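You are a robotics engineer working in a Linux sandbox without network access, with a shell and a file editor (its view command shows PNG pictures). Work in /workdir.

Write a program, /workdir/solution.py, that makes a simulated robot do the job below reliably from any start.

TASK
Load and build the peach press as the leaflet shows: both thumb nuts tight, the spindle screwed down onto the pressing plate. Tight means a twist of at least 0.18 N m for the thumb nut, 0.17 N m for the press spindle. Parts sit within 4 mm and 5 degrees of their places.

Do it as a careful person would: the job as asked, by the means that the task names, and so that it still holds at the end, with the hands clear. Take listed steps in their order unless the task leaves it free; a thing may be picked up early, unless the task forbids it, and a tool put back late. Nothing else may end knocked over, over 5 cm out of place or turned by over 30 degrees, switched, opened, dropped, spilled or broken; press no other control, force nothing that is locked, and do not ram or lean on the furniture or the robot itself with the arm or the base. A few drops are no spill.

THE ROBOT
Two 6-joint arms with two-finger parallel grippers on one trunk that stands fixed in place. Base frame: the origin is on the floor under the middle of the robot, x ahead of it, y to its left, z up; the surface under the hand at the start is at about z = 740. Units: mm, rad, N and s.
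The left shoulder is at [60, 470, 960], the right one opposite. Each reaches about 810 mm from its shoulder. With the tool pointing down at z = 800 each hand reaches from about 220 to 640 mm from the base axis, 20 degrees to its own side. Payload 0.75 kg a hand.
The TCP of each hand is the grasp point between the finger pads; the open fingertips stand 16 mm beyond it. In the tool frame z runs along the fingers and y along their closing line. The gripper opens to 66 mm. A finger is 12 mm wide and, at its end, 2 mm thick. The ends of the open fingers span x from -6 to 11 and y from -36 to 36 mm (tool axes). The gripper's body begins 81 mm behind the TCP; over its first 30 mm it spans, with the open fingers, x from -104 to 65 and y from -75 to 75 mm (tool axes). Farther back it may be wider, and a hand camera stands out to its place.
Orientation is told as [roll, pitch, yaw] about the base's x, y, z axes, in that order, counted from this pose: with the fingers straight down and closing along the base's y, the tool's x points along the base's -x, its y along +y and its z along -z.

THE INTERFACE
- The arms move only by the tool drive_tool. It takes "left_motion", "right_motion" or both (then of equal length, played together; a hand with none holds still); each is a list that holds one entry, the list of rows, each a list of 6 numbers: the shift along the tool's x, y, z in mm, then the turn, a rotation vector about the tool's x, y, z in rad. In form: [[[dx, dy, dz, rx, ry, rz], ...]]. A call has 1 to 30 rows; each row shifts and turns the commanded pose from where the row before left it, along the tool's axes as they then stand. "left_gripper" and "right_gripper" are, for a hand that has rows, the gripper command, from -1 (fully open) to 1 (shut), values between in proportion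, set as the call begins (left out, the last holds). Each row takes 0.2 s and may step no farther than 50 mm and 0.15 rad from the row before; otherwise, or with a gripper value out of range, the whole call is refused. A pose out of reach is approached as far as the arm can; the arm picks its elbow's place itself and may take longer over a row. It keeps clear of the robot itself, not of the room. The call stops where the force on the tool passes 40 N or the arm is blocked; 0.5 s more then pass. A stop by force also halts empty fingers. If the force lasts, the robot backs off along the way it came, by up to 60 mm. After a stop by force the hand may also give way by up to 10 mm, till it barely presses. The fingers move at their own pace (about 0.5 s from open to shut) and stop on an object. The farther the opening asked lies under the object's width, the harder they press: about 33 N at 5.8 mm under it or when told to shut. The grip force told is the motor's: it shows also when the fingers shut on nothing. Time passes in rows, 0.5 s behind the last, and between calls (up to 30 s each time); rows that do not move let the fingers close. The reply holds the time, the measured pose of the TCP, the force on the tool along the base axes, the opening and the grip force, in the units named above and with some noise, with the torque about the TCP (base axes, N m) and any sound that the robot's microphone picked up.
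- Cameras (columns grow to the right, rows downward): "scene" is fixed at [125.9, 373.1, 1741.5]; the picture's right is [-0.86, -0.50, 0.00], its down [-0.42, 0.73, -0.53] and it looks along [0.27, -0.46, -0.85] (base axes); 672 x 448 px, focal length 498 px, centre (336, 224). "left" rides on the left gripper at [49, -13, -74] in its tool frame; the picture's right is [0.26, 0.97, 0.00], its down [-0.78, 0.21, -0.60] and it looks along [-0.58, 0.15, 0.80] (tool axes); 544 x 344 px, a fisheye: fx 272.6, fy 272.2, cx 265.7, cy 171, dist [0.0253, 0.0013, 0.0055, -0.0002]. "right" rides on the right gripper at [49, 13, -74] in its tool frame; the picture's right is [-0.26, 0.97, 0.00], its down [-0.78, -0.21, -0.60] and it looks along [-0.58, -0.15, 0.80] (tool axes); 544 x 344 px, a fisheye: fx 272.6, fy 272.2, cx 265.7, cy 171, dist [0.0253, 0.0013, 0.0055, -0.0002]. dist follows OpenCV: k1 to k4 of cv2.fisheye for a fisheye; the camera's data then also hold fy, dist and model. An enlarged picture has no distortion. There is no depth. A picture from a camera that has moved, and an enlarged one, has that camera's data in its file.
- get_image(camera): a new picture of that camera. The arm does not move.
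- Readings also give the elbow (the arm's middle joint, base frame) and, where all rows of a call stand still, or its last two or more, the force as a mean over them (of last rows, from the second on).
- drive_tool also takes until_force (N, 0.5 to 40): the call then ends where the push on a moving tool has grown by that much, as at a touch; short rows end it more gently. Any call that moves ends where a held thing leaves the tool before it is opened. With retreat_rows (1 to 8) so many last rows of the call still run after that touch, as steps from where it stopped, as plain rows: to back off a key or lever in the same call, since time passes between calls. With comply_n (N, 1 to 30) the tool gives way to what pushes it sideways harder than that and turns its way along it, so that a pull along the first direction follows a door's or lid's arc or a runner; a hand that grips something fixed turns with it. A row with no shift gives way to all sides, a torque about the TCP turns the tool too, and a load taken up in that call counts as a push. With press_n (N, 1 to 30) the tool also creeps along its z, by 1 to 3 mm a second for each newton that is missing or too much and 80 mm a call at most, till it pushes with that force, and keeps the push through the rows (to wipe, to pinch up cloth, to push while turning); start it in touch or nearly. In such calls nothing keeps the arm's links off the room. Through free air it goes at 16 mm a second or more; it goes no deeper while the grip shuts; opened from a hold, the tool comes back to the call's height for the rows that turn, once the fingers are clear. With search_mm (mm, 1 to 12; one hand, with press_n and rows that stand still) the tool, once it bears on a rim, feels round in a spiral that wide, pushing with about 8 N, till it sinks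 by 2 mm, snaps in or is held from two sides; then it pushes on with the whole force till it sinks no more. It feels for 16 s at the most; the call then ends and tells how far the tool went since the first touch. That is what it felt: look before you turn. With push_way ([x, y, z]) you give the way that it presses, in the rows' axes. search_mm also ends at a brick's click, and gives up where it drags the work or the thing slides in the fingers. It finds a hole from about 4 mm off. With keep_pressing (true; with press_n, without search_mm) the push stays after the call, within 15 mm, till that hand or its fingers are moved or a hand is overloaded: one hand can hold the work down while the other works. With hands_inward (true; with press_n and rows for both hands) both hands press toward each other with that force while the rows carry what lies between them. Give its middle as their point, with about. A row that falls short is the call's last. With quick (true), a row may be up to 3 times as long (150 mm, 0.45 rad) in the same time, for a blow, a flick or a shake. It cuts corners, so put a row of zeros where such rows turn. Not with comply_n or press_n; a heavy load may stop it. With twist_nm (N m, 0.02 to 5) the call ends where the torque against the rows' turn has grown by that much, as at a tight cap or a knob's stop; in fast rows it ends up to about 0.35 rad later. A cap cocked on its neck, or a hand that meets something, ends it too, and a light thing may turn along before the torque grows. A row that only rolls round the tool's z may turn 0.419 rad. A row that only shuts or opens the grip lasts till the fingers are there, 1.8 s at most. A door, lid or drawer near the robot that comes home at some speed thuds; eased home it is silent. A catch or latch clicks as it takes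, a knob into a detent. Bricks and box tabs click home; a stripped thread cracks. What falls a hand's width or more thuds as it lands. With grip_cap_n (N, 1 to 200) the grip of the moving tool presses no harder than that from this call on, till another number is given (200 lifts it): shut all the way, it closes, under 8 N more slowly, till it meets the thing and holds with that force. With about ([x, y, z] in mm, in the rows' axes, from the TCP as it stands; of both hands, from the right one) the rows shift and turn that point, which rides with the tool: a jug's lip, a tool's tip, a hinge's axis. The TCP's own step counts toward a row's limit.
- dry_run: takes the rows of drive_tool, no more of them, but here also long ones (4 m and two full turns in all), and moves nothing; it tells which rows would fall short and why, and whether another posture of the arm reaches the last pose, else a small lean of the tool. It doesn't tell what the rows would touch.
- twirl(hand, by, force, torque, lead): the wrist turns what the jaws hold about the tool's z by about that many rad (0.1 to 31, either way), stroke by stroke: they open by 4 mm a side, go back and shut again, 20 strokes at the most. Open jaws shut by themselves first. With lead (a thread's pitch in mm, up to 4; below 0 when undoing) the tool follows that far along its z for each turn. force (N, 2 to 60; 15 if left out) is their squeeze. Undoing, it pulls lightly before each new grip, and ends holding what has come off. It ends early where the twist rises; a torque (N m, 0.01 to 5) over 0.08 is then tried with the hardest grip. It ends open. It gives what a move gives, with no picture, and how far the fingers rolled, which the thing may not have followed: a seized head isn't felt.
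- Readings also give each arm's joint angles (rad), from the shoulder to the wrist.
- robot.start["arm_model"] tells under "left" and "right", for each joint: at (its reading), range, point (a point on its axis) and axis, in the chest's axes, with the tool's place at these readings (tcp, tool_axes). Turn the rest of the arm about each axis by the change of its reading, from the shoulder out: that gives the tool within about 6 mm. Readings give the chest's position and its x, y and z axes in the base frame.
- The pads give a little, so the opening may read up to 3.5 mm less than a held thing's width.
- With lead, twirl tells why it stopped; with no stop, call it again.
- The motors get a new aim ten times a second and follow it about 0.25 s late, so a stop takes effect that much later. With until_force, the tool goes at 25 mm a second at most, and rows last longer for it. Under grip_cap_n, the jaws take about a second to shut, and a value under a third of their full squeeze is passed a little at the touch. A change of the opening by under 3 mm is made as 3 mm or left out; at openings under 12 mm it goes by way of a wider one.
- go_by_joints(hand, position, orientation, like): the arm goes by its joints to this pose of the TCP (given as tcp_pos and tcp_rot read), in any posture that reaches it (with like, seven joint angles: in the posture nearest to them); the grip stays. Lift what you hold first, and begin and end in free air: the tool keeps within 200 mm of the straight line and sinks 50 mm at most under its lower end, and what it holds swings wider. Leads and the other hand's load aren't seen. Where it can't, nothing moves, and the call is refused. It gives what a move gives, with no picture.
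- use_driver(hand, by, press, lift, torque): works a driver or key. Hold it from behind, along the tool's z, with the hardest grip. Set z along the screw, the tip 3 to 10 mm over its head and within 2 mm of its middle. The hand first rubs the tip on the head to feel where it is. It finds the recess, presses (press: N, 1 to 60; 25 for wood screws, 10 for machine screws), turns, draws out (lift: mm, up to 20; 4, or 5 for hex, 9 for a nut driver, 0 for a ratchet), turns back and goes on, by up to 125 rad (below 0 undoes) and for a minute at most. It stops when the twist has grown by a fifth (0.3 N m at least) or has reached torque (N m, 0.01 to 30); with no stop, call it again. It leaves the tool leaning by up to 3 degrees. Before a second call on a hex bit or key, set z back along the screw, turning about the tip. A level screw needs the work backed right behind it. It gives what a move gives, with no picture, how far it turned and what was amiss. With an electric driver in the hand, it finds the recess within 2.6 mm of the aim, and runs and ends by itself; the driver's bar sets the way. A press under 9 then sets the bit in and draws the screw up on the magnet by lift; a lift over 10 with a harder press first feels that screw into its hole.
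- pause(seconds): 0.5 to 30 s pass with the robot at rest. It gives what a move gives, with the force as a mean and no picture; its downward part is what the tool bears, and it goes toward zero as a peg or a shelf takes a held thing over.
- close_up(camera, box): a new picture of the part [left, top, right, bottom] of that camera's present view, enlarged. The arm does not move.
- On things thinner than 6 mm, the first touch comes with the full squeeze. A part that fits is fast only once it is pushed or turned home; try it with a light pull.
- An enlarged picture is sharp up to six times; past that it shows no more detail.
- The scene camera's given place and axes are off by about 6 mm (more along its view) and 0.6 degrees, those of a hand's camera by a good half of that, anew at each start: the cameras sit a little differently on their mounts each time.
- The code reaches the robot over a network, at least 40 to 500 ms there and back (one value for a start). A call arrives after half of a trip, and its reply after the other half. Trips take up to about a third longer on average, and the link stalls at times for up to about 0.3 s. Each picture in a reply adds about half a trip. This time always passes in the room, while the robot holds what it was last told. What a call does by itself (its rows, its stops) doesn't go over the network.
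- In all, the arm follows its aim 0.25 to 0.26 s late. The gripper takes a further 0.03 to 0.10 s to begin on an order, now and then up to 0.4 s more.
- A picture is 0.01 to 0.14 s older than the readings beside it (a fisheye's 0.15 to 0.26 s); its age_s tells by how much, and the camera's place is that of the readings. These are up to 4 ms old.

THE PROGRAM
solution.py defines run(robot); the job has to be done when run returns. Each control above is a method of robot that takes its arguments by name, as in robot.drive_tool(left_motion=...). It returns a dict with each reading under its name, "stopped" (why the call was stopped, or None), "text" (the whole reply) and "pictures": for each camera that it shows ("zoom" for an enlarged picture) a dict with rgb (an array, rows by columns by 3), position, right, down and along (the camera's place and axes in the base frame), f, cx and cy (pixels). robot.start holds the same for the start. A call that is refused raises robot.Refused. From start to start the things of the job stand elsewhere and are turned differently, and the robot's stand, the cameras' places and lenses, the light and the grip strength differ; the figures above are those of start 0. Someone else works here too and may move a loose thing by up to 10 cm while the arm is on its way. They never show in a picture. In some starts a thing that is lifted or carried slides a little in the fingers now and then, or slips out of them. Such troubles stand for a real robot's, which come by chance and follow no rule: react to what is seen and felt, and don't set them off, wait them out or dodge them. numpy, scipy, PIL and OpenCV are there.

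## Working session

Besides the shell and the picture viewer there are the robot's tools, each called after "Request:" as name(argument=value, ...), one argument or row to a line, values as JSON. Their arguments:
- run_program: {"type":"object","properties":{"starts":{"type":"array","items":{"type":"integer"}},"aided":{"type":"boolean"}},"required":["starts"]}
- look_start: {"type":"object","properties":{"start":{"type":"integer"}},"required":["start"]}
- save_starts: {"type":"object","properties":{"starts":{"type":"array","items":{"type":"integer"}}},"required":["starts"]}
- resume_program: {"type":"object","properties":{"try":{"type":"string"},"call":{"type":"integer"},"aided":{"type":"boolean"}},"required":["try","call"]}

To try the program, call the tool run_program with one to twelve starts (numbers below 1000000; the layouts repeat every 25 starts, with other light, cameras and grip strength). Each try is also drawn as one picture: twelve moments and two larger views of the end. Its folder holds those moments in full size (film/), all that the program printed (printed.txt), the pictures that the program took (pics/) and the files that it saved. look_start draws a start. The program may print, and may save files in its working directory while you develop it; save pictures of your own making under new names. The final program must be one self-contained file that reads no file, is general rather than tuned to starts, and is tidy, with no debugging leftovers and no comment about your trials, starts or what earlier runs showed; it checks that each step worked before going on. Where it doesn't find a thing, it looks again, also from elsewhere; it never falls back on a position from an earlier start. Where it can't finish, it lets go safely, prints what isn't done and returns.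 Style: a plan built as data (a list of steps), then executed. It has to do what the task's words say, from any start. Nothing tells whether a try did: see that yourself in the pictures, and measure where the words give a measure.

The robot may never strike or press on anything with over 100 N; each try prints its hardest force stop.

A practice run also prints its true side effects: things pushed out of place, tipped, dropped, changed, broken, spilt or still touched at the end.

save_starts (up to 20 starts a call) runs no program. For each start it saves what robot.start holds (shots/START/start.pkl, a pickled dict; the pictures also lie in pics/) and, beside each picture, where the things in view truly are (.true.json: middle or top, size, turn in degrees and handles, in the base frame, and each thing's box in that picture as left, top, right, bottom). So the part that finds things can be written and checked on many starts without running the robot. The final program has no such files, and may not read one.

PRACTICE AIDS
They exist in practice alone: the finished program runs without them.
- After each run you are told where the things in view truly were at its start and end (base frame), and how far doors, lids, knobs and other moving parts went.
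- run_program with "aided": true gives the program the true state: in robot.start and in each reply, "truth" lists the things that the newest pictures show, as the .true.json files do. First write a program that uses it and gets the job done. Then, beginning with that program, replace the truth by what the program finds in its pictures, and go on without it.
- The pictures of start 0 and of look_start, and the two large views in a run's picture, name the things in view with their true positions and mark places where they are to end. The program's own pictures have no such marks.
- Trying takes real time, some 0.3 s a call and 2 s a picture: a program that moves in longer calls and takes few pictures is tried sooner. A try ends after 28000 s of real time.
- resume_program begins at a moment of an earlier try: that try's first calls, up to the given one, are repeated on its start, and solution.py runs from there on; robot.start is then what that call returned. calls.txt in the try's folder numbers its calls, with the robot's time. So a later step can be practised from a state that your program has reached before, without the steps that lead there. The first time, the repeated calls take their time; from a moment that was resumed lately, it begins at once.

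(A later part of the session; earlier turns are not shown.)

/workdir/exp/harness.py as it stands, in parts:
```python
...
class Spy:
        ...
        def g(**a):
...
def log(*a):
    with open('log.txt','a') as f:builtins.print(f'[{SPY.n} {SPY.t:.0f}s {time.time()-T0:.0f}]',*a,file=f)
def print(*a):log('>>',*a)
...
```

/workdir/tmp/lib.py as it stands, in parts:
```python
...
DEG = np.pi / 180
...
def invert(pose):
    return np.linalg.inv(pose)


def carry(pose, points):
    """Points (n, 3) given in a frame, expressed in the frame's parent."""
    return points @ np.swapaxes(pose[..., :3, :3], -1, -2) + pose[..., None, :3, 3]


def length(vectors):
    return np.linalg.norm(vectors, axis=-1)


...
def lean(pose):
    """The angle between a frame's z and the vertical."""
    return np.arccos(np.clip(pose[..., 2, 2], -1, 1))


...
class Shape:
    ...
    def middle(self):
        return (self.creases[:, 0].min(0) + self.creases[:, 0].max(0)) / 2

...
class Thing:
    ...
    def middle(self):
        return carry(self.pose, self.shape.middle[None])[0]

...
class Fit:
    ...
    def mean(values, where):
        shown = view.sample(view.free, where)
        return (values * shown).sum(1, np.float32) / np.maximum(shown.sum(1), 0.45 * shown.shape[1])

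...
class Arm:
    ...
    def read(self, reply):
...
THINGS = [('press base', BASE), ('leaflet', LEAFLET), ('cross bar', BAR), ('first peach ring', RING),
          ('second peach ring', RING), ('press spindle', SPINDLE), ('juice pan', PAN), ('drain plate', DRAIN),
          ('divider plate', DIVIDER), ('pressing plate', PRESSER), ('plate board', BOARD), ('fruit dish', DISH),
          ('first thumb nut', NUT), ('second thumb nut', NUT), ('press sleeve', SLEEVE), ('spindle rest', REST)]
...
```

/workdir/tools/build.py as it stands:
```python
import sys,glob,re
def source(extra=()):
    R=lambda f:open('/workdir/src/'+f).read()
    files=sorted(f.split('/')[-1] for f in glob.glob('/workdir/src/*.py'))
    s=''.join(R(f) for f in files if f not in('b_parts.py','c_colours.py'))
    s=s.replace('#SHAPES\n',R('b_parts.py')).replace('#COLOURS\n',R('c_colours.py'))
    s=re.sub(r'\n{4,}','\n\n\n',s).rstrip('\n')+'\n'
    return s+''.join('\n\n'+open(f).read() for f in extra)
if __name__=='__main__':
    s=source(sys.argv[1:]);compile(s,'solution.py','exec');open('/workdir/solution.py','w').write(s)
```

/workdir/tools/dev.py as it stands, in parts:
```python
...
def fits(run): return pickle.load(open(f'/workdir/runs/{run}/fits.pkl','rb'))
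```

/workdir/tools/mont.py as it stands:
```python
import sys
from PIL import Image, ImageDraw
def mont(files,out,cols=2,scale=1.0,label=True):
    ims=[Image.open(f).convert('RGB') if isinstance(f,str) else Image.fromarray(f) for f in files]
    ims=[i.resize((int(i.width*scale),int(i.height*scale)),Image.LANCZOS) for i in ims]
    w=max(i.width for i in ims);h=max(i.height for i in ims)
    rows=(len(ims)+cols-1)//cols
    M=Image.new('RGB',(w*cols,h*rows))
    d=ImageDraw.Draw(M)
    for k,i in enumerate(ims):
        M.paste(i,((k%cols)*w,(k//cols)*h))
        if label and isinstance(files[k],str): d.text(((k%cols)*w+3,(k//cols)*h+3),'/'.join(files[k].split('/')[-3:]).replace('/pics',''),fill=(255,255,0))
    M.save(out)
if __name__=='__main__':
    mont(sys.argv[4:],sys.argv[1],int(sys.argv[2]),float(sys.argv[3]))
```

```bash
cd /workdir && cat > tmp/t74.py <<'E'
exec(open('/workdir/tools/dev.py').read())
import re
SH=dict(THINGS);KEY={'PAN':'pan','DRAIN':'drain','DIVIDER':'divider','SLEEVE':'sleeve','PRESSER':'pressing'}
def cases(runs):
    for d in sorted(sum((glob.glob('/workdir/runs/'+a+'*') for a in runs),[])):
        run=d.split('/')[-1];T={};P={}
        for l in open(d+'/log.txt'):
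            if l[0]!='[':continue
            if '~' in l:
                for k,x,y,z in re.findall(r'(\w+)\((-?\d+),(-?\d+),(\d+),',l):P[k]=np.array([int(x),int(y),int(z)])
            T[int(l[1:].split()[0])]=dict(P)
        F=fits(run)
        for i,f in enumerate(F):
            if f['who'] in('is_seated','try_centring') and (f['name'] in KEY or f['name']=='RING') and not(i+1<len(F) and F[i+1]['n']==f['n']):
                pr=[g for g in F if g['n']==f['n'] and g['name'] in('PRESS','BASE')]
                k=KEY.get(f['name']) or 'ring%d'%(f['pose'][2,3]>775);t=T[f['n']]
                if pr and k in t and 'base' in t and abs(t[k][2]-carry(f['pose'],globals()[f['name']].middle[None])[0,2])<5:yield run,f,pr[-1],k,(t[k]-t['base'])[:2]
def offset(press,f):
    m=carry(f['pose'],globals()[f['name']].middle[None])[0]
    loc=carry(invert(press),m[None])[0];return press[:2,:2]@loc[:2]
if __name__=='__main__':
    C=list(cases(['060','061','063']));pickle.dump(C,open('tmp/cases.pkl','wb'));R={}
    for run,f,pr,k,t in C:R.setdefault(k+f['who'][:2],[]).append(offset(pr['pose'],f)-t)
    for k,v in R.items():v=np.array(v);print(k,len(v),'rms',np.sqrt((v**2).sum(1).mean()).round(2),'max',length(v).max().round(1))
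    for run,f,pr,k,t in C:
        if run in('063_start22','063_start110'):print(run[-4:],f['n'],f['side'][0],k,'true',t,'meas',offset(pr['pose'],f).round(1),'lean %.1f'%(lean(pr['pose'])/DEG),'z %.1f'%(pr['pose'][2,3]-740),'f %.0f'%f['f'],'eye',(f['cam'][:3,3]-pr['pose'][:3,3]).round())
E
python tmp/t74.py
```

```text
pressingis 19 rms 1.96 max 3.6
drainis 18 rms 1.55 max 2.7
ring0is 20 rms 1.52 max 3.0
divideris 19 rms 1.43 max 2.8
ring1is 20 rms 1.46 max 3.0
sleeveis 18 rms 1.78 max 3.6
ring1tr 18 rms 1.71 max 3.8
t110 189 l drain true [0 1] meas [ 0.2 -1.7] lean 0.1 z 1.2 f 492 eye [  0.  23. 158.]
t110 230 r ring0 true [-1  2] meas [-0.7 -0.4] lean 0.2 z -1.2 f 490 eye [-20.  -4. 169.]
t110 271 l divider true [-1  2] meas [-1.  -0.8] lean 0.2 z 1.3 f 446 eye [ -3.  24. 170.]
t110 310 r ring1 true [1 0] meas [ 1.4 -1.2] lean 0.1 z -1.1 f 500 eye [-17.  -4. 191.]
t110 377 l sleeve true [0 3] meas [0.3 0.4] lean 0.4 z 0.5 f 645 eye [  7.  52. 202.]
t110 382 r ring1 true [1 0] meas [ 1.2 -1.6] lean 0.7 z -1.4 f 517 eye [-17. -38. 198.]
t110 442 l pressing true [-1  3] meas [ 0.9 -0.1] lean 0.3 z -0.7 f 502 eye [-65.  69. 183.]
rt22 260 r drain true [-1 -1] meas [ 0.9 -0. ] lean 0.1 z 1.2 f 564 eye [-27.   4. 172.]
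rt22 314 r ring0 true [-2 -2] meas [-0.6 -0.2] lean 0.2 z 0.9 f 559 eye [-28.   8. 178.]
rt22 356 l divider true [-2  0] meas [-0.6  0.8] lean 0.2 z 0.7 f 498 eye [  8.  38. 177.]
rt22 400 r ring1 true [-2 -2] meas [-0.8 -0.2] lean 0.5 z 0.6 f 556 eye [-27.   9. 200.]
rt22 457 l sleeve true [-2 -1] meas [-1.6  0.4] lean 1.1 z 0.7 f 632 eye [-10.  29. 209.]
rt22 462 r ring1 true [-2 -2] meas [-1.3 -0.3] lean 0.2 z -0.7 f 548 eye [-44. -33. 201.]
rt22 520 l pressing true [-1  0] meas [0.3 1.1] lean 0.7 z -0.8 f 572 eye [  9.  37. 219.]
```

```bash
cd /workdir && python tools/mont.py tmp/m.png 2 1.3 runs/063_start110/ov{0189,0382}.jpg runs/063_start22/ov{0314,0462}.jpg
```

```text
(no output)
```

View /workdir/tmp/m.png

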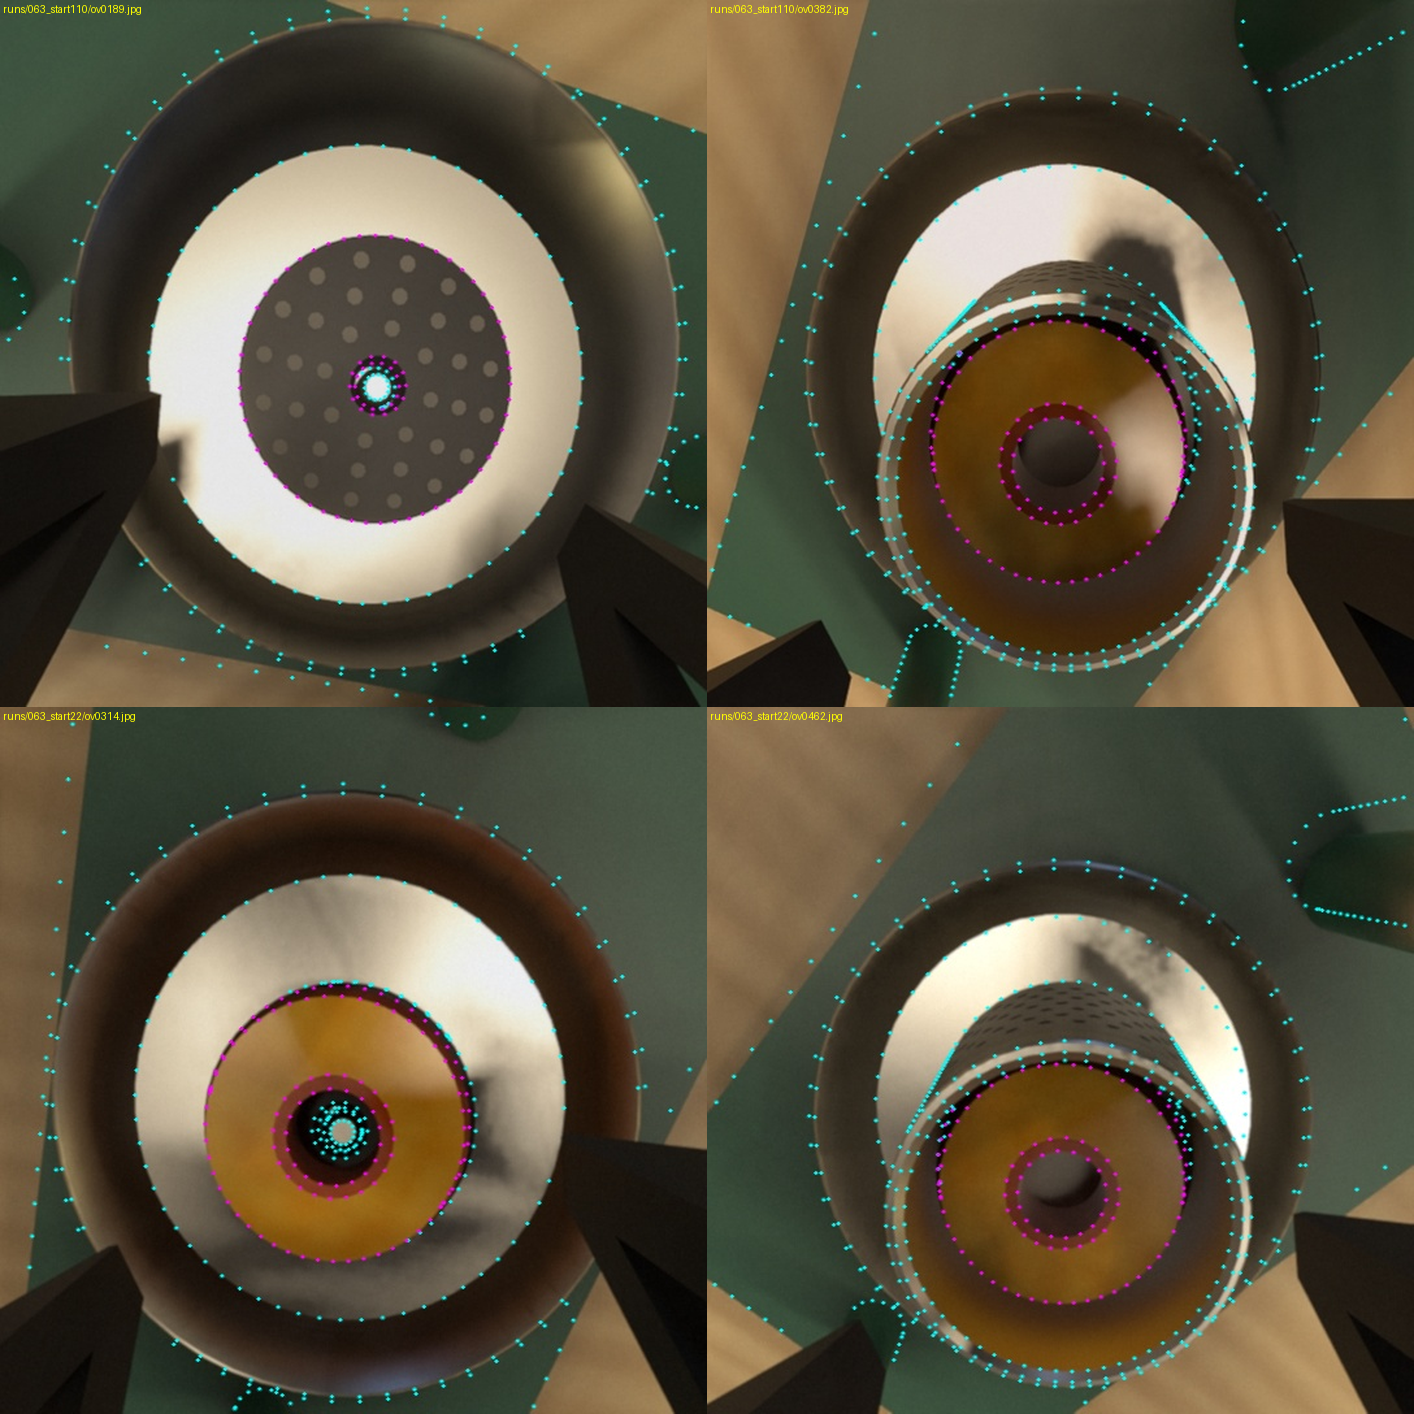

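```bash
cd /workdir && ls && wc -l src/*.py && diff -r src tmp/src_061 && echo same
```

```text
exp
pics
runs
shots
solution.py
src
start0
tmp
tools
   147 src/a_geometry.py
    62 src/b_parts.py
   255 src/b_shapes.py
    14 src/c_colours.py
   308 src/c_vision.py
   199 src/d_arm.py
   169 src/e_room.py
   276 src/f_finding.py
   129 src/g_grips.py
   674 src/h_builder.py
   293 src/i_job.py
  2526 total
same
```

```bash
cd /workdir && cat src/i_job.py
```

```text
# ---------------------------------------------------------------- the job

MOST_MISHAPS = 12
RELAY_COST = 7.0    # of laying a part down on its way, to take it up by a better grip or with the other hand


class Job:
    def __init__(self, robot):
        self.arms = [Arm(robot, side) for side in SHOULDERS]
        self.room = Room(self.arms, [Thing(name, shape) for name, shape in THINGS])
        self.named = {thing.name: thing for thing in self.room.things}
        self.base = self.named['press base']
        self.scout, self.press = Scout(self.arms, self.room, self.base), Press(self.base, self.room)
        self.hands = Hands(self.arms, self.room, self.scout)
        self.mishaps = 0

    def look_around(self):
        """Calibrates the arms on the press base and finds everything on the table."""
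        for arm in self.arms:
            self.room.park(arm)
        views, stations = [], list(SURVEYS)
        while not self.scout.find(self.base, views, spread=[12, 12, 12, 0.05, 0.05, 0.08]):
            if not stations:
                raise Trouble('the press base is nowhere to be seen')
            views += self.scout.survey(stations.pop(0))
        for arm in self.arms:
            self.scout.calibrate(arm)
        while missing := self.scout.find_all(views):
            if not stations:
                raise Trouble('not found: ' + ', '.join(thing.name for thing in missing))
            views += self.scout.survey(stations.pop(0))
        for thing in self.room.things:
            self.room.bed(thing)
        self.scout.find_table_edges(views)
        self.room.floor = TABLE

    def place_base(self):
        """Pulls the base to where the arms can work on it, after clearing its way."""
        hauler = Hauler(self.hands, self.base)
        for _ in range(10):
            pull = hauler.next_pull()
            if pull is None:
                return
            post, target, things, arm, wrist = pull
            if things:
                way = [Thing('', BASE, pose) for trail in TRAILS
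                       for pose in pulled(self.base.pose, post, target[None], trail)[0]]
                self.careful(things[0], self.hands.set_aside, things[0], keep_clear=way)
            else:
                self.careful(self.base, hauler.pull, post, target, arm, wrist)

    def careful(self, thing, action, *details, **options):
        """Carries out an action with a thing; after a mishap it frees the hands, looks again and gives False."""
        try:
            return action(*details, **options)
        except Trouble as trouble:
            print(f'{thing.name}: {trouble}')
            self.mishaps += 1
            if self.mishaps > MOST_MISHAPS or isinstance(trouble, Stuck):
                raise
            try:
                for arm in self.arms:
                    self.hands.free(arm)
            except Slipped as slip:
                print(f'{thing.name}: {slip}')
            if isinstance(trouble, OutOfReach):
                self.place_base()
            else:
                self.scout.search(thing)
            return False

    def bring_over(self, arm, seat):
        """Holds the part over its seat and measures both; gives the goal."""
        thing = arm.held
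        goal = self.hands.hover(arm, self.press.mouth(seat), seat.entry)
        for _ in range(4):
            if self.hands.measure_load(arm) < seat.match:
                seat.match -= 0.1
                raise Trouble(f'the {thing.name} cannot be made out in the fingers')
            if not self.press.measure(arm.look(carry(goal, around(seat.surround, 0))), [thing]):
                self.scout.search(self.base)
                self.room.make_way(arm)
                goal = self.hands.hover(arm, self.press.mouth(seat), seat.entry)
                continue
            goal = aligned(self.press.mouth(seat), thing.pose, thing.shape)
            above = shift(z=seat.entry + HOVER) @ goal
            error = step_of(invert(above) @ thing.pose)
            if length(error[:2]) < 5 and length(error[3:]) < 4 * DEG:
                return self.onto_pegs(arm, seat, goal) if seat.peg else goal
            if length(error[3:]) > 20 * DEG:
                break
            arm.straight(above @ invert(arm.in_hand), 8)
        raise Trouble(f'the {thing.name} could not be lined up with its place')

    def onto_pegs(self, arm, seat, goal):
        """Moves the held part aside, to see each peg that it hides; gives the goal as they stand."""
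        home, holes, misses = arm.tool(), np.array(seat.holes), []
        for foot in goal @ shift(holes):
            top = foot[:3, 3] + [0, 0, seat.entry]
            self.hands.peek(arm, top, home)
            view = arm.look(top + around(20, -seat.entry / 2))
            seat.thing.pose = view.tool @ arm.in_hand
            seen = fit(view, seat.peg, foot, [1.8, 1.8, 0.6, 0.004, 0.004, 0], [seat.thing])
            misses.append((seen.pose - foot)[:2, 3] * (seen.edges > 0.4))
        swing = holes @ misses @ goal[:2, 1] / max(holes @ holes, 1)
        return shift(*np.mean(misses, 0)) @ goal @ turn('z', swing)

    def set_in(self, arm, seat):
        """Lowers the held part into its seat, feeling round it if need be, and lets go."""
        thing, grips = arm.held, arm.grips
        for aside in np.vstack([np.zeros((2, 3)), around(1.2, 0, 4)]):
            goal = self.bring_over(arm, seat)
            if self.hands.lower(arm, shift(*aside) @ goal, seat.entry) < 2 and not self.hands.is_held_up(arm):
                break
            print(f'{thing.name}: it does not go down, trying again')
            arm.straight(shift(z=seat.entry + HOVER) @ goal @ invert(arm.in_hand), 8)
        else:
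            raise Trouble(f'the {thing.name} does not go into its place')
        if seat.loose:
            goal = aligned(self.press.place(seat), goal, thing.shape)
            arm.settle(shift(z=grips.drop) @ goal, arm.in_hand, across=0.7, upright=1.2, spin=0.2, tries=6)
            self.press.draw_in(seat)
        self.hands.let_go(arm, grips.release)

    def is_seated(self, arm, seat):
        thing = seat.thing
        view = arm.look(np.vstack([extent(thing, 8), carry(self.press.place(seat), around(70, 0))]))
        self.press.measure(view, [thing])
        goal = aligned(self.press.place(seat), thing.pose, thing.shape)
        seen = refit(view, thing.shape, goal, [2, 2, 1.5, 0.025, 0.025, 0.02], [6, 6, 6, 0.2, 0.2, 0.1], [self.base])
        if seen.near_merit < 0.45:
            thing.fallen = True
            self.scout.search(thing)
            return False
        thing.pose, thing.seen_from = seen.pose, view.eye
        height, sight = (invert(goal) @ seen.pose)[2, 3], unit(thing.middle - view.eye)
        if -6 < height < 3:
            thing.pose = shift(*-sight * height * sight[2] / (sight[2] ** 2 + 0.06)) @ seen.pose
            error = step_of(invert(aligned(goal, thing.pose, thing.shape)) @ thing.pose)
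            if length(error[:2]) < seat.leeway and length(error[3:]) < 3.5 * DEG:
                return True
        print(f'{thing.name}: it does not sit well, taking it up again')
        seat.leeway = max(seat.leeway, min(seat.leeway + 0.5, 3.2))
        return False

    def has_caught(self, seat):
        """Whether a part that left the fingers has come onto its pegs or its thread."""
        thing = seat.thing
        away = step_of(invert(aligned(self.press.place(seat), thing.pose, thing.shape)) @ thing.pose)
        return thing.fallen and length(away[:2]) < 6 and -13 < away[2] < 3 and length(away[3:]) < 8 * DEG

    def try_seat(self, seat):
        thing = seat.thing
        if (seat.peg or seat.thread) and self.has_caught(seat):
            return True
        pick_costs, grips = self.hands.pick_costs(thing).min(1), GRIPS[thing.shape]
        for spare, demands in ((SPARE, grips.sight_costs + grips.slant_costs), (0.01, grips.sight_costs)):
            put_costs = self.hands.put_costs(thing, self.press.mouth(seat), seat.entry, spare) + demands
            direct, relayed = (pick_costs + put_costs).min(), np.inf
            if direct > RELAY_COST:
                relayed = RELAY_COST + self.hands.best_spot(thing, pick_costs, put_costs, ())[0]
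            if np.isfinite(min(direct, relayed)):
                break
        if not np.isfinite(put_costs).any():
            raise OutOfReach('its place is out of reach')
        if direct >= relayed:
            self.hands.set_aside(thing, put_costs)
            return False
        arm = self.hands.pick(thing, put_costs)
        if arm is None:
            return False
        self.set_in(arm, seat)
        return self.is_seated(arm, seat)

    def seat_part(self, name, guides=(), **place):
        thing = self.named[name]
        seat = Seat(thing, guides=[self.named[other] for other in guides], **place)
        if not any(self.careful(thing, self.try_seat, seat) for _ in range(12)):
            raise Trouble(f'the {name} could not be put in its place')
        self.press.add(thing)

    def try_centring(self, ring, z):
        if not np.isfinite(self.hands.pick_costs(ring, POKE)).any():
            return False
        arm, poke = self.hands.approach(ring, POKE, np.zeros((len(self.arms), 1)))
        for _ in range(5):
            view = arm.look(ring.middle + around(75, -25))
            if not self.press.measure(view, [ring]):
                raise Trouble('the press cannot be made out')
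            place = aligned(self.base.pose @ shift(z=z), ring.pose, RING)
            seen = fit(view, RING, place, [2.5, 2.5, 0.4, 0.004, 0.004, 0], [self.base])
            if seen.edges < 0.45:
                raise Trouble(f'the {ring.name} cannot be made out')
            ring.pose, way = seen.pose, (place - seen.pose)[:2, 3]
            if length(way) < 2.4:
                return True
            self.hands.nudge(arm, ring.pose @ poke, way)
        return False

    def centre_ring(self, name, z):
        """Slides the upper ring back to the middle if the sleeve has pushed it aside."""
        ring = self.named[name]
        self.press.remove(ring)
        if not any(self.careful(self.base, self.try_centring, ring, z) for _ in range(2)):
            print(f'{name}: it may be off the middle')
        self.press.add(ring)

    def try_screwing(self, thing, thread):
        """Screws a seated part down; tells whether it got tight."""
        self.press.remove(thing)
        try:
            screwing = Screwing(self.hands, self.press, thing, thread)
            twist = screwing.run()
        finally:
            self.press.add(thing)
        if twist < thread.twist:
            raise Trouble(f'the {thing.name} is not tight yet')
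        if screwing.left_to_go() > 3.5:
            raise Stuck(f'the {thing.name} is stuck {screwing.left_to_go():.0f} mm over its seat')
        print(f'{thing.name}: tight at {twist:.2f} N m')
        return True

    def screw_part(self, name, **seat):
        thing = self.named[name]
        self.seat_part(name, **seat)
        for _ in range(5):
            if self.careful(self.base, self.try_screwing, thing, seat['thread']):
                return
            if not self.is_on_thread(thing):
                self.press.remove(thing)
                thing.fallen = True
                self.scout.search(thing)
                self.seat_part(name, **seat)
        raise Trouble(f'the {name} does not get tight')

    def is_on_thread(self, thing):
        pose = self.base.pose @ self.press.seated[thing]
        views = (self.scout.look_down_on(arm, pose[:3, 3], 0, 40) for arm in self.scout.nearest_first(pose[:3, 3]))
        view = next(filter(None, views), None)
        return not view or fit(view, thing.shape, pose, [3, 3, 4, 0.02, 0.02, 0]).near_merit > 0.4

    def stand_clear(self):
        for arm in self.arms:
            self.hands.free(arm)
            self.room.park(arm)


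THINGS = [('press base', BASE), ('leaflet', LEAFLET), ('cross bar', BAR), ('first peach ring', RING),
          ('second peach ring', RING), ('press spindle', SPINDLE), ('juice pan', PAN), ('drain plate', DRAIN),
          ('divider plate', DIVIDER), ('pressing plate', PRESSER), ('plate board', BOARD), ('fruit dish', DISH),
          ('first thumb nut', NUT), ('second thumb nut', NUT), ('press sleeve', SLEEVE), ('spindle rest', REST)]

PAN_FLOOR, BAR_TOP = RECESS_FLOOR + 4, POST_TOP + 16
NUT_THREAD = Thread(pitch=1.25, grasp=20, home=BAR_TOP, twist=0.18)
SPINDLE_THREAD = Thread(pitch=1.7, grasp=73, home=PAN_FLOOR + 84, twist=0.17)
ON_STUD = dict(z=STUD_TOP - 4.5, entry=4.5, leeway=5.5, peg=STUD_END, thread=NUT_THREAD)
PLAN = [
    ('look over the table', Job.look_around, {}),
    ('bring the base within reach', Job.place_base, {}),
    ('juice pan into the base', Job.seat_part,
     dict(name='juice pan', z=RECESS_FLOOR, entry=5, leeway=2.8, surround=115)),
    ('drain plate onto the pin', Job.seat_part,
     dict(name='drain plate', z=PAN_FLOOR, guides=['juice pan'], entry=7, loose=True)),
    ('first peach ring', Job.seat_part, dict(name='first peach ring', z=PAN_FLOOR + 8)),
    ('divider plate', Job.seat_part, dict(name='divider plate', z=PAN_FLOOR + 24)),
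    ('second peach ring', Job.seat_part, dict(name='second peach ring', z=PAN_FLOOR + 29)),
    ('sleeve over the stack', Job.seat_part,
     dict(name='press sleeve', z=PAN_FLOOR, guides=['drain plate', 'divider plate'], entry=45, loose=True, leeway=2.5)),
    ('upper ring in the middle', Job.centre_ring, dict(name='second peach ring', z=PAN_FLOOR + 29)),
    ('pressing plate into the sleeve', Job.seat_part,
     dict(name='pressing plate', z=PAN_FLOOR + 45, guides=['press sleeve'], entry=21, loose=True, leeway=2.5)),
    ('cross bar onto the studs', Job.seat_part,
     dict(name='cross bar', z=POST_TOP, entry=STUD_TOP - POST_TOP, leeway=5.5, peg=BARE_STUD, holes=POSTS)),
    ('first thumb nut, tight', Job.screw_part, dict(name='first thumb nut', x=POST_X, **ON_STUD)),
    ('second thumb nut, tight', Job.screw_part, dict(name='second thumb nut', x=-POST_X, **ON_STUD)),
    ('spindle down onto the pressing plate, tight', Job.screw_part,
     dict(name='press spindle', z=BAR_TOP - 21, guides=['cross bar'], entry=21, leeway=5, thread=SPINDLE_THREAD)),
    ('hands clear', Job.stand_clear, {}),
]


def run(robot):
    job = Job(robot)
    for number, (title, action, details) in enumerate(PLAN):
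        try:
            action(job, **details)
        except (Trouble, robot.Refused) as trouble:
            print(f'Stopped: {trouble}. Not done: ' + '; '.join(step[0] for step in PLAN[number:]))
            with suppress(Trouble, robot.Refused):
                job.stand_clear()
            return
        print(f'Done: {title}')
```

```bash
cd /workdir && cat src/h_builder.py | sed -n 380,674p
```

```text
                break
        return reached - drop


class Press:
    """The press as it grows: each seated part becomes a piece of the base's shape."""

    def __init__(self, base, room):
        self.base, self.room, self.seated = base, room, {}

    def mouth(self, seat):
        """The seat, lined up with its guides."""
        middle = np.mean([self.seated[thing][:2, 3] for thing in seat.guides] or [[seat.x, 0]], 0)
        return self.base.pose @ shift(*middle, seat.z)

    def place(self, seat):
        return self.base.pose @ shift(seat.x, 0, seat.z) if seat.loose else self.mouth(seat)

    def draw_in(self, seat):
        """Takes note that the guides of a seat have come along to the middle."""
        for thing in seat.guides:
            self.seated[thing][:2, 3] /= max(length(self.seated[thing][:2, 3]), 1)
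        self.reshape()

    def measure(self, view, others):
        """Corrects the press's pose from a view; tells whether the view shows it."""
        places = []
        for spread in ([2, 2, 1.2, 0.006, 0.006, 0.015], [9, 9, 2, 0.01, 0.01, 0.08]):
            seen = fit(view, self.base.shape, on_table(self.base.pose), spread, others)
            confirmed = any(length(seen.pose[:3, 3] - place) < 2 for place in places)
            places.append(seen.pose[:3, 3])
            if seen.edges > (0.33 if confirmed else 0.45):
                self.base.pose = seen.pose
                return True
        return False

    def add(self, thing):
        self.seated[thing] = invert(self.base.pose) @ thing.pose
        self.room.things.remove(thing)
        self.reshape()

    def remove(self, thing):
        thing.pose = self.base.pose @ self.seated.pop(thing)
        self.room.things.append(thing)
        self.reshape()

    def reshape(self):
        self.base.shape = Shape(BASE.solids + [Placed(thing.shape, pose) for thing, pose in self.seated.items()],
                                paints=BASE.paints, symmetry=BASE.symmetry)


# ---------------------------------------------------------------- bringing the base within reach

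PULL_HEIGHT = 50.0
TRAILS = np.array([170.0, 250.0, 400.0])    # a pulled base swings round behind its post like a trailer this long


def pulled(pose, post, targets, trail, stages=9):
    """The poses that the base goes through while a post is pulled straight to each target."""
    start = carry(pose, np.array([[post, 0, 0]]))[0, :2]
    ways = (targets - start)[:, None] * np.linspace(0, 1, stages)[:, None]
    yaw = heading(pose[:3, 0])
    aside = wrap(yaw + np.pi * (post < 0) - heading(ways[:, -1:]))
    yaws = yaw - aside + 2 * np.arctan(np.tan(aside / 2) * np.exp(-length(ways) / trail))
    return shift(*np.moveaxis(start + ways, -1, 0), TABLE) @ turn('z', yaws) @ shift(-post)


class Hauler:
    """Pulls the base by a post to where the arms can work on it."""

    def __init__(self, hands, base):
        self.hands, self.room, self.arms, self.base = hands, hands.room, hands.arms, base

    def awkwardness(self, poses):
        """How badly the base would stand: the nuts and spindle need an upright hand, the parts an arm on their side."""
        shoulders = np.array([arm.shoulder[:2] for arm in self.arms])
        screws = carry(poses, spots((*POSTS, 0), [0], 0))[..., None, :2]
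        far = length(screws - shoulders)
        cost = (np.maximum(far.min(-1) - 515, 0) / 32) ** 2 + 30 * np.maximum(far.min(-1) - 560, 0).clip(0, 100) ** 0.5
        cost = cost.sum(-1)
        for thing in self.room.others():
            if thing.shape in GRIPS:
                fetch, screwed = length(thing.middle[:2] - shoulders), thing.shape is NUT
                put = far[..., :2, :].max(-2) + 110 if screwed else far[..., 2, :]
                stretch = np.maximum(np.maximum(put, fetch * (fetch > 690)) - 610, 0)
                direct = (stretch / 110) ** 2 + 9 * (put > 675) + 9 * (fetch > 720)
                cost = cost + np.minimum(direct.min(-1), 2.5)
        corners = carry(poses, spots((-100, 100), (-65, 65), 0))
        return cost + np.maximum(self.room.front + 12 - corners[..., 0].min(-1), 0)

    def in_the_way(self, thing, poses):
        """Whether the base would come too close to a thing on each of these ways."""
        points = carry(thing.pose, thing.shape.creases[::len(thing.shape.creases) // 40, 0])

        def gap(frames):
            local = np.abs(carry(invert(frames), points[points[:, 2] < TABLE + 160]))
            return corner_distance(local[..., 0] - 100, local[..., 1] - 65).min(-1)

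        needed = np.minimum(gap(self.base.pose) - 2 + 25 * np.linspace(0, 1, poses.shape[-3]), 14)
        return (gap(poses) < needed).any((0, -1))

    def pulls(self):
        """All pulls as (cost, post, target, things in the way), the cheapest first."""
        targets = np.array(grid(np.arange(180, 640, 18.0), np.arange(-380, 380, 18.0))).T
        options = []
        for post in POSTS:
            poses = np.array([pulled(self.base.pose, post, targets, trail) for trail in TRAILS])
            ends = self.awkwardness(poses[:, :, -1])
            far = length(targets - carry(self.base.pose, np.array([[post, 0, 0]]))[0, :2])
            costs = (ends.max(0) + ends[1]) / 2 + length(poses[1, :, -1, :3, 3] - self.base.pose[:3, 3]) / 200
            costs += np.abs(wrap(heading(poses[0, :, -1, :3, 0]) - heading(poses[2, :, -1, :3, 0]))) * 2
            chosen = np.flatnonzero((costs < self.awkwardness(self.base.pose)) & (far > 12))
            hit = {thing: self.in_the_way(thing, poses[:, chosen]) for thing in self.room.others(self.base)}
            for number, index in enumerate(chosen):
                things = [thing for thing in hit if hit[thing][number]]
                if all(thing.shape in GRIPS for thing in things):
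                    options.append((costs[index] + 1.5 * len(things), post, targets[index], things))
        return sorted(options, key=lambda option: option[0])

    def grip_for(self, post, target, left_out):
        """The arm and the tool pose that can hold the post all along the pull, with a finger behind it; or None."""
        start = self.base.pose
        way = unit(target - carry(start, np.array([[post, 0, 0]]))[0, :2])
        stages = pulled(start, post, target[None] + 10 * way, TRAILS[1], 4)[0]
        places = carry(stages, np.array([[post, 0, PULL_HEIGHT - 8]]))[:, 0]
        turns = pointing(*grid(np.radians(range(0, 360, 10)), np.radians([34, 42, 52]), [0, np.pi])) @ shift(-2, 0, -2)
        square = np.abs(turns[:, :2, 1] @ way)
        costs = np.tile(np.where(square > 0.78, 40 * (1 - square), np.inf), (len(self.arms), 1))
        for self.base.pose, place in zip(stages, places):
            for side, arm in enumerate(self.arms):
                open_ways = np.isfinite(costs[side])
                costs[side, open_ways] += work_costs(self.room, arm, left_out, shift(*place) @ turns[open_ways], 44, 0)
        self.base.pose = start
        side, best = np.unravel_index(costs.argmin(), costs.shape)
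        return (self.arms[side], turns[best]) if np.isfinite(costs.min()) else None

    def next_pull(self):
        """The best pull that an arm can make, or None if the base stands well enough."""
        now = self.awkwardness(self.base.pose)
        for cost, post, target, things in self.pulls()[:150:3]:
            grip = cost < now - 1.5 and self.grip_for(post, target, things)
            if grip:
                return post, target, things, *grip
        return None

    def pull(self, post, target, arm, wrist):
        def holding():
            return shift(*carry(self.base.pose, np.array([[post, 0, PULL_HEIGHT]]))[0]) @ wrist

        self.room.make_way(arm)
        self.room.travel(arm, arm.solve(holding() @ shift(z=-STAND_OFF)))
        expected = holding()
        if not self.find_base(arm, 3) or length(holding()[:3, 3] - expected[:3, 3]) > 8:
            return
        arm.grip(44)
        arm.straight(holding() @ shift(z=-15), 10)
        arm.settle(holding(), across=1.5, upright=2.5, spin=3 * DEG, tries=5)
        arm.grip(0)
        if 11 < arm.opening < 19:
            start, sag = arm.tool(), arm.sag.copy()
            origin = reached = carry(self.base.pose, np.array([[post, 0, 0]]))[0, :2]
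            for lead in (10, 14, 18, 22, 26, 30):
                if (target - reached) @ unit(target - origin) < 3 or arm.opening < 11:
                    break
                arm.straight(shift(*target - origin + lead * unit(target - reached)) @ start, 9)
                arm.sag, reached = sag.copy(), origin + (arm.tool() - start)[:2, 3]
            arm.relax()
            self.base.pose = pulled(self.base.pose, post, reached[None], TRAILS[1])[0, -1]
        self.hands.let_go(arm, 44)
        self.hands.scout.search(self.base, lost=False)

    def find_base(self, arm, across):
        seen = fit(arm.look(extent(self.base, 10)), self.base.shape, self.base.pose, doubt(self.base.shape, across))
        if seen.edges > 0.5:
            self.base.pose = on_table(seen.pose)
        else:
            self.hands.scout.search(self.base)
        return seen.edges > 0.5


# ---------------------------------------------------------------- threads

ROLLS = np.linspace(-2.8, 2.8, 41)


class Screwing:
    """Turns a nut or the spindle down its thread, stroke by stroke, with the hand upright over it."""

    def __init__(self, hands, press, thing, thread):
        self.hands, self.room, self.press, self.thing, self.thread = hands, hands.room, press, thing, thread
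        self.opening = min(GRIPS[thing.shape].width + 14, OPEN)
        cost, self.arm, self.first, self.last = min(map(self.stroke_of, hands.arms), key=lambda way: way[0])
        if not np.isfinite(cost):
            raise OutOfReach(f'no arm can turn the {thing.name} where the press stands')

    def posture(self, arm, roll, above=0.0):
        joints = arm.solve(shift(*self.thing.pose[:3, 3] + [0, 0, self.thread.grasp + above]) @ DOWN)
        return np.where(np.arange(6) == 5, np.asarray(roll)[..., None], joints)

    def stroke_of(self, arm):
        """The longest stroke that an arm has room for: its cost, the arm, and the rolls at its ends."""
        postures = self.posture(arm, ROLLS)
        free = self.room.clearance(arm, postures, self.opening, [self.thing, self.press.base]) > 10
        runs = np.split(np.arange(len(ROLLS)), np.flatnonzero(np.diff(free)) + 1)
        run = max(runs, key=lambda run: free[run].sum())
        cost = reach_costs(arm, arm.tool(self.posture(arm, 0.0)), 0) + (20 / len(run) if free[run[0]] else np.inf)
        return cost, arm, ROLLS[run[0]], ROLLS[run[-1]]

    def left_to_go(self):
        return (invert(self.press.base.pose) @ self.thing.pose)[2, 3] - self.thread.home

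    def measure(self, across, view=None):
        """Corrects the pose of the turned thing from a picture; tells whether that shows it."""
        view = view or self.arm.look(extent(self.thing, 9 + 4 * across))
        level = shift(*self.thing.pose[:3, 3]) @ turn('z', heading(self.thing.pose[:3, 0]))
        seen = fit(view, self.thing.shape, level, [across, across, 2.5, 0.02, 0.02, 0], [self.press.base])
        if seen.near_merit > 0.45:
            self.thing.pose = seen.pose
        return seen.near_merit > 0.45

    def centre(self, roll, above=0.0):
        self.arm.settle(self.arm.tool(self.posture(self.arm, roll, above)), across=0.9, upright=1.2, spin=0.2, tries=5)

    def approach(self):
        """Brings the open fingers round the thing; False where it or the press is not seen in its place."""
        arm, thing = self.arm, self.thing
        self.room.make_way(arm)
        self.room.travel(arm, self.posture(arm, self.first, STAND_OFF - 15))
        arm.grip(OPEN)
        view, on_base = arm.look(extent(thing, 45)), invert(self.press.base.pose) @ thing.pose
        if not self.press.measure(view, [thing]):
            return False
        thing.pose = self.press.base.pose @ on_base
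        if not self.measure(3, view):
            return False
        self.centre(self.first, 20)
        return arm.straight(arm.tool(self.posture(arm, self.first, 2)), 8)

    def stroke(self):
        """Runs the thing down with a moderate grip; tells whether it met its seat."""
        arm, start = self.arm, self.arm.joints[5]
        arm.grip(0, 16)
        arm.straight(shift(z=-1) @ arm.tool())
        feed = self.thread.pitch * (self.last - start) / (2 * np.pi)
        pace = 0.4 if self.left_to_go() > 1.5 * feed + 1 else 0.14
        seated = not arm.roll(self.last - start, feed, pace, twist_nm=0.12)
        arm.grip(self.opening)
        self.thing.pose = shift(z=-self.thread.pitch * (arm.joints[5] - start) / (2 * np.pi)) @ self.thing.pose
        return seated

    def tighten(self):
        """Turns on in small steps with the hardest grip; gives the torque that the thing withstood.

        The pads slip over the facets of a knurl, so the steps go on until they have met a corner.
        Under load they are smaller, as the thread may come to a hard stop.
        """
        arm = self.arm
        arm.roll(0.1)
        friction = np.mean([arm.twist() for _ in range(4) if arm.roll(0.01)])
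        arm.grip(0)
        twists, end = [0.0], arm.aim[5] + 0.7
        while (arm.aim[5] < end and np.mean(twists[-2:]) < self.thread.twist + 0.16
               and arm.roll(0.025 if twists[-1] < 0.2 else 0.013)):
            twists.append(arm.twist() - friction)
        arm.grip(self.opening)
        return np.convolve(twists, [0.5, 0.5]).max()

    def wind_back(self):
        """Rolls the open hand back for the next stroke, centred on the thing and with the fingertips over the bar."""
        arm = self.arm
        if not arm.aim_known:
            arm.take_aim()
            self.measure(3)
        offset = (invert(self.thing.pose) @ arm.tool())[:3, 3] - [0, 0, self.thread.grasp]
        if offset[2] < -1.5 or length(offset[:2]) > 3:
            self.centre(arm.joints[5], 1)
        arm.roll(self.first - arm.aim[5])
        return self.measure(1) or self.measure(4)

    def run(self):
        """Gives the torque that was reached; it breaks off where the thing is not seen in its place."""
        if not self.approach():
            return 0.0
        seated, twists = False, [0.0]
        for _ in range(int(12 * 5.6 / (self.last - self.first)) + 4):
            self.centre(self.first)
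            if seated:
                twists.append(self.tighten())
                seated = twists[-1] > 0.14
            else:
                seated = self.stroke()
            if twists[-1] > self.thread.twist + 0.12 or len(twists) > 5 or not self.wind_back():
                break
        self.hands.let_go(self.arm, self.opening)
        return max(twists)
```

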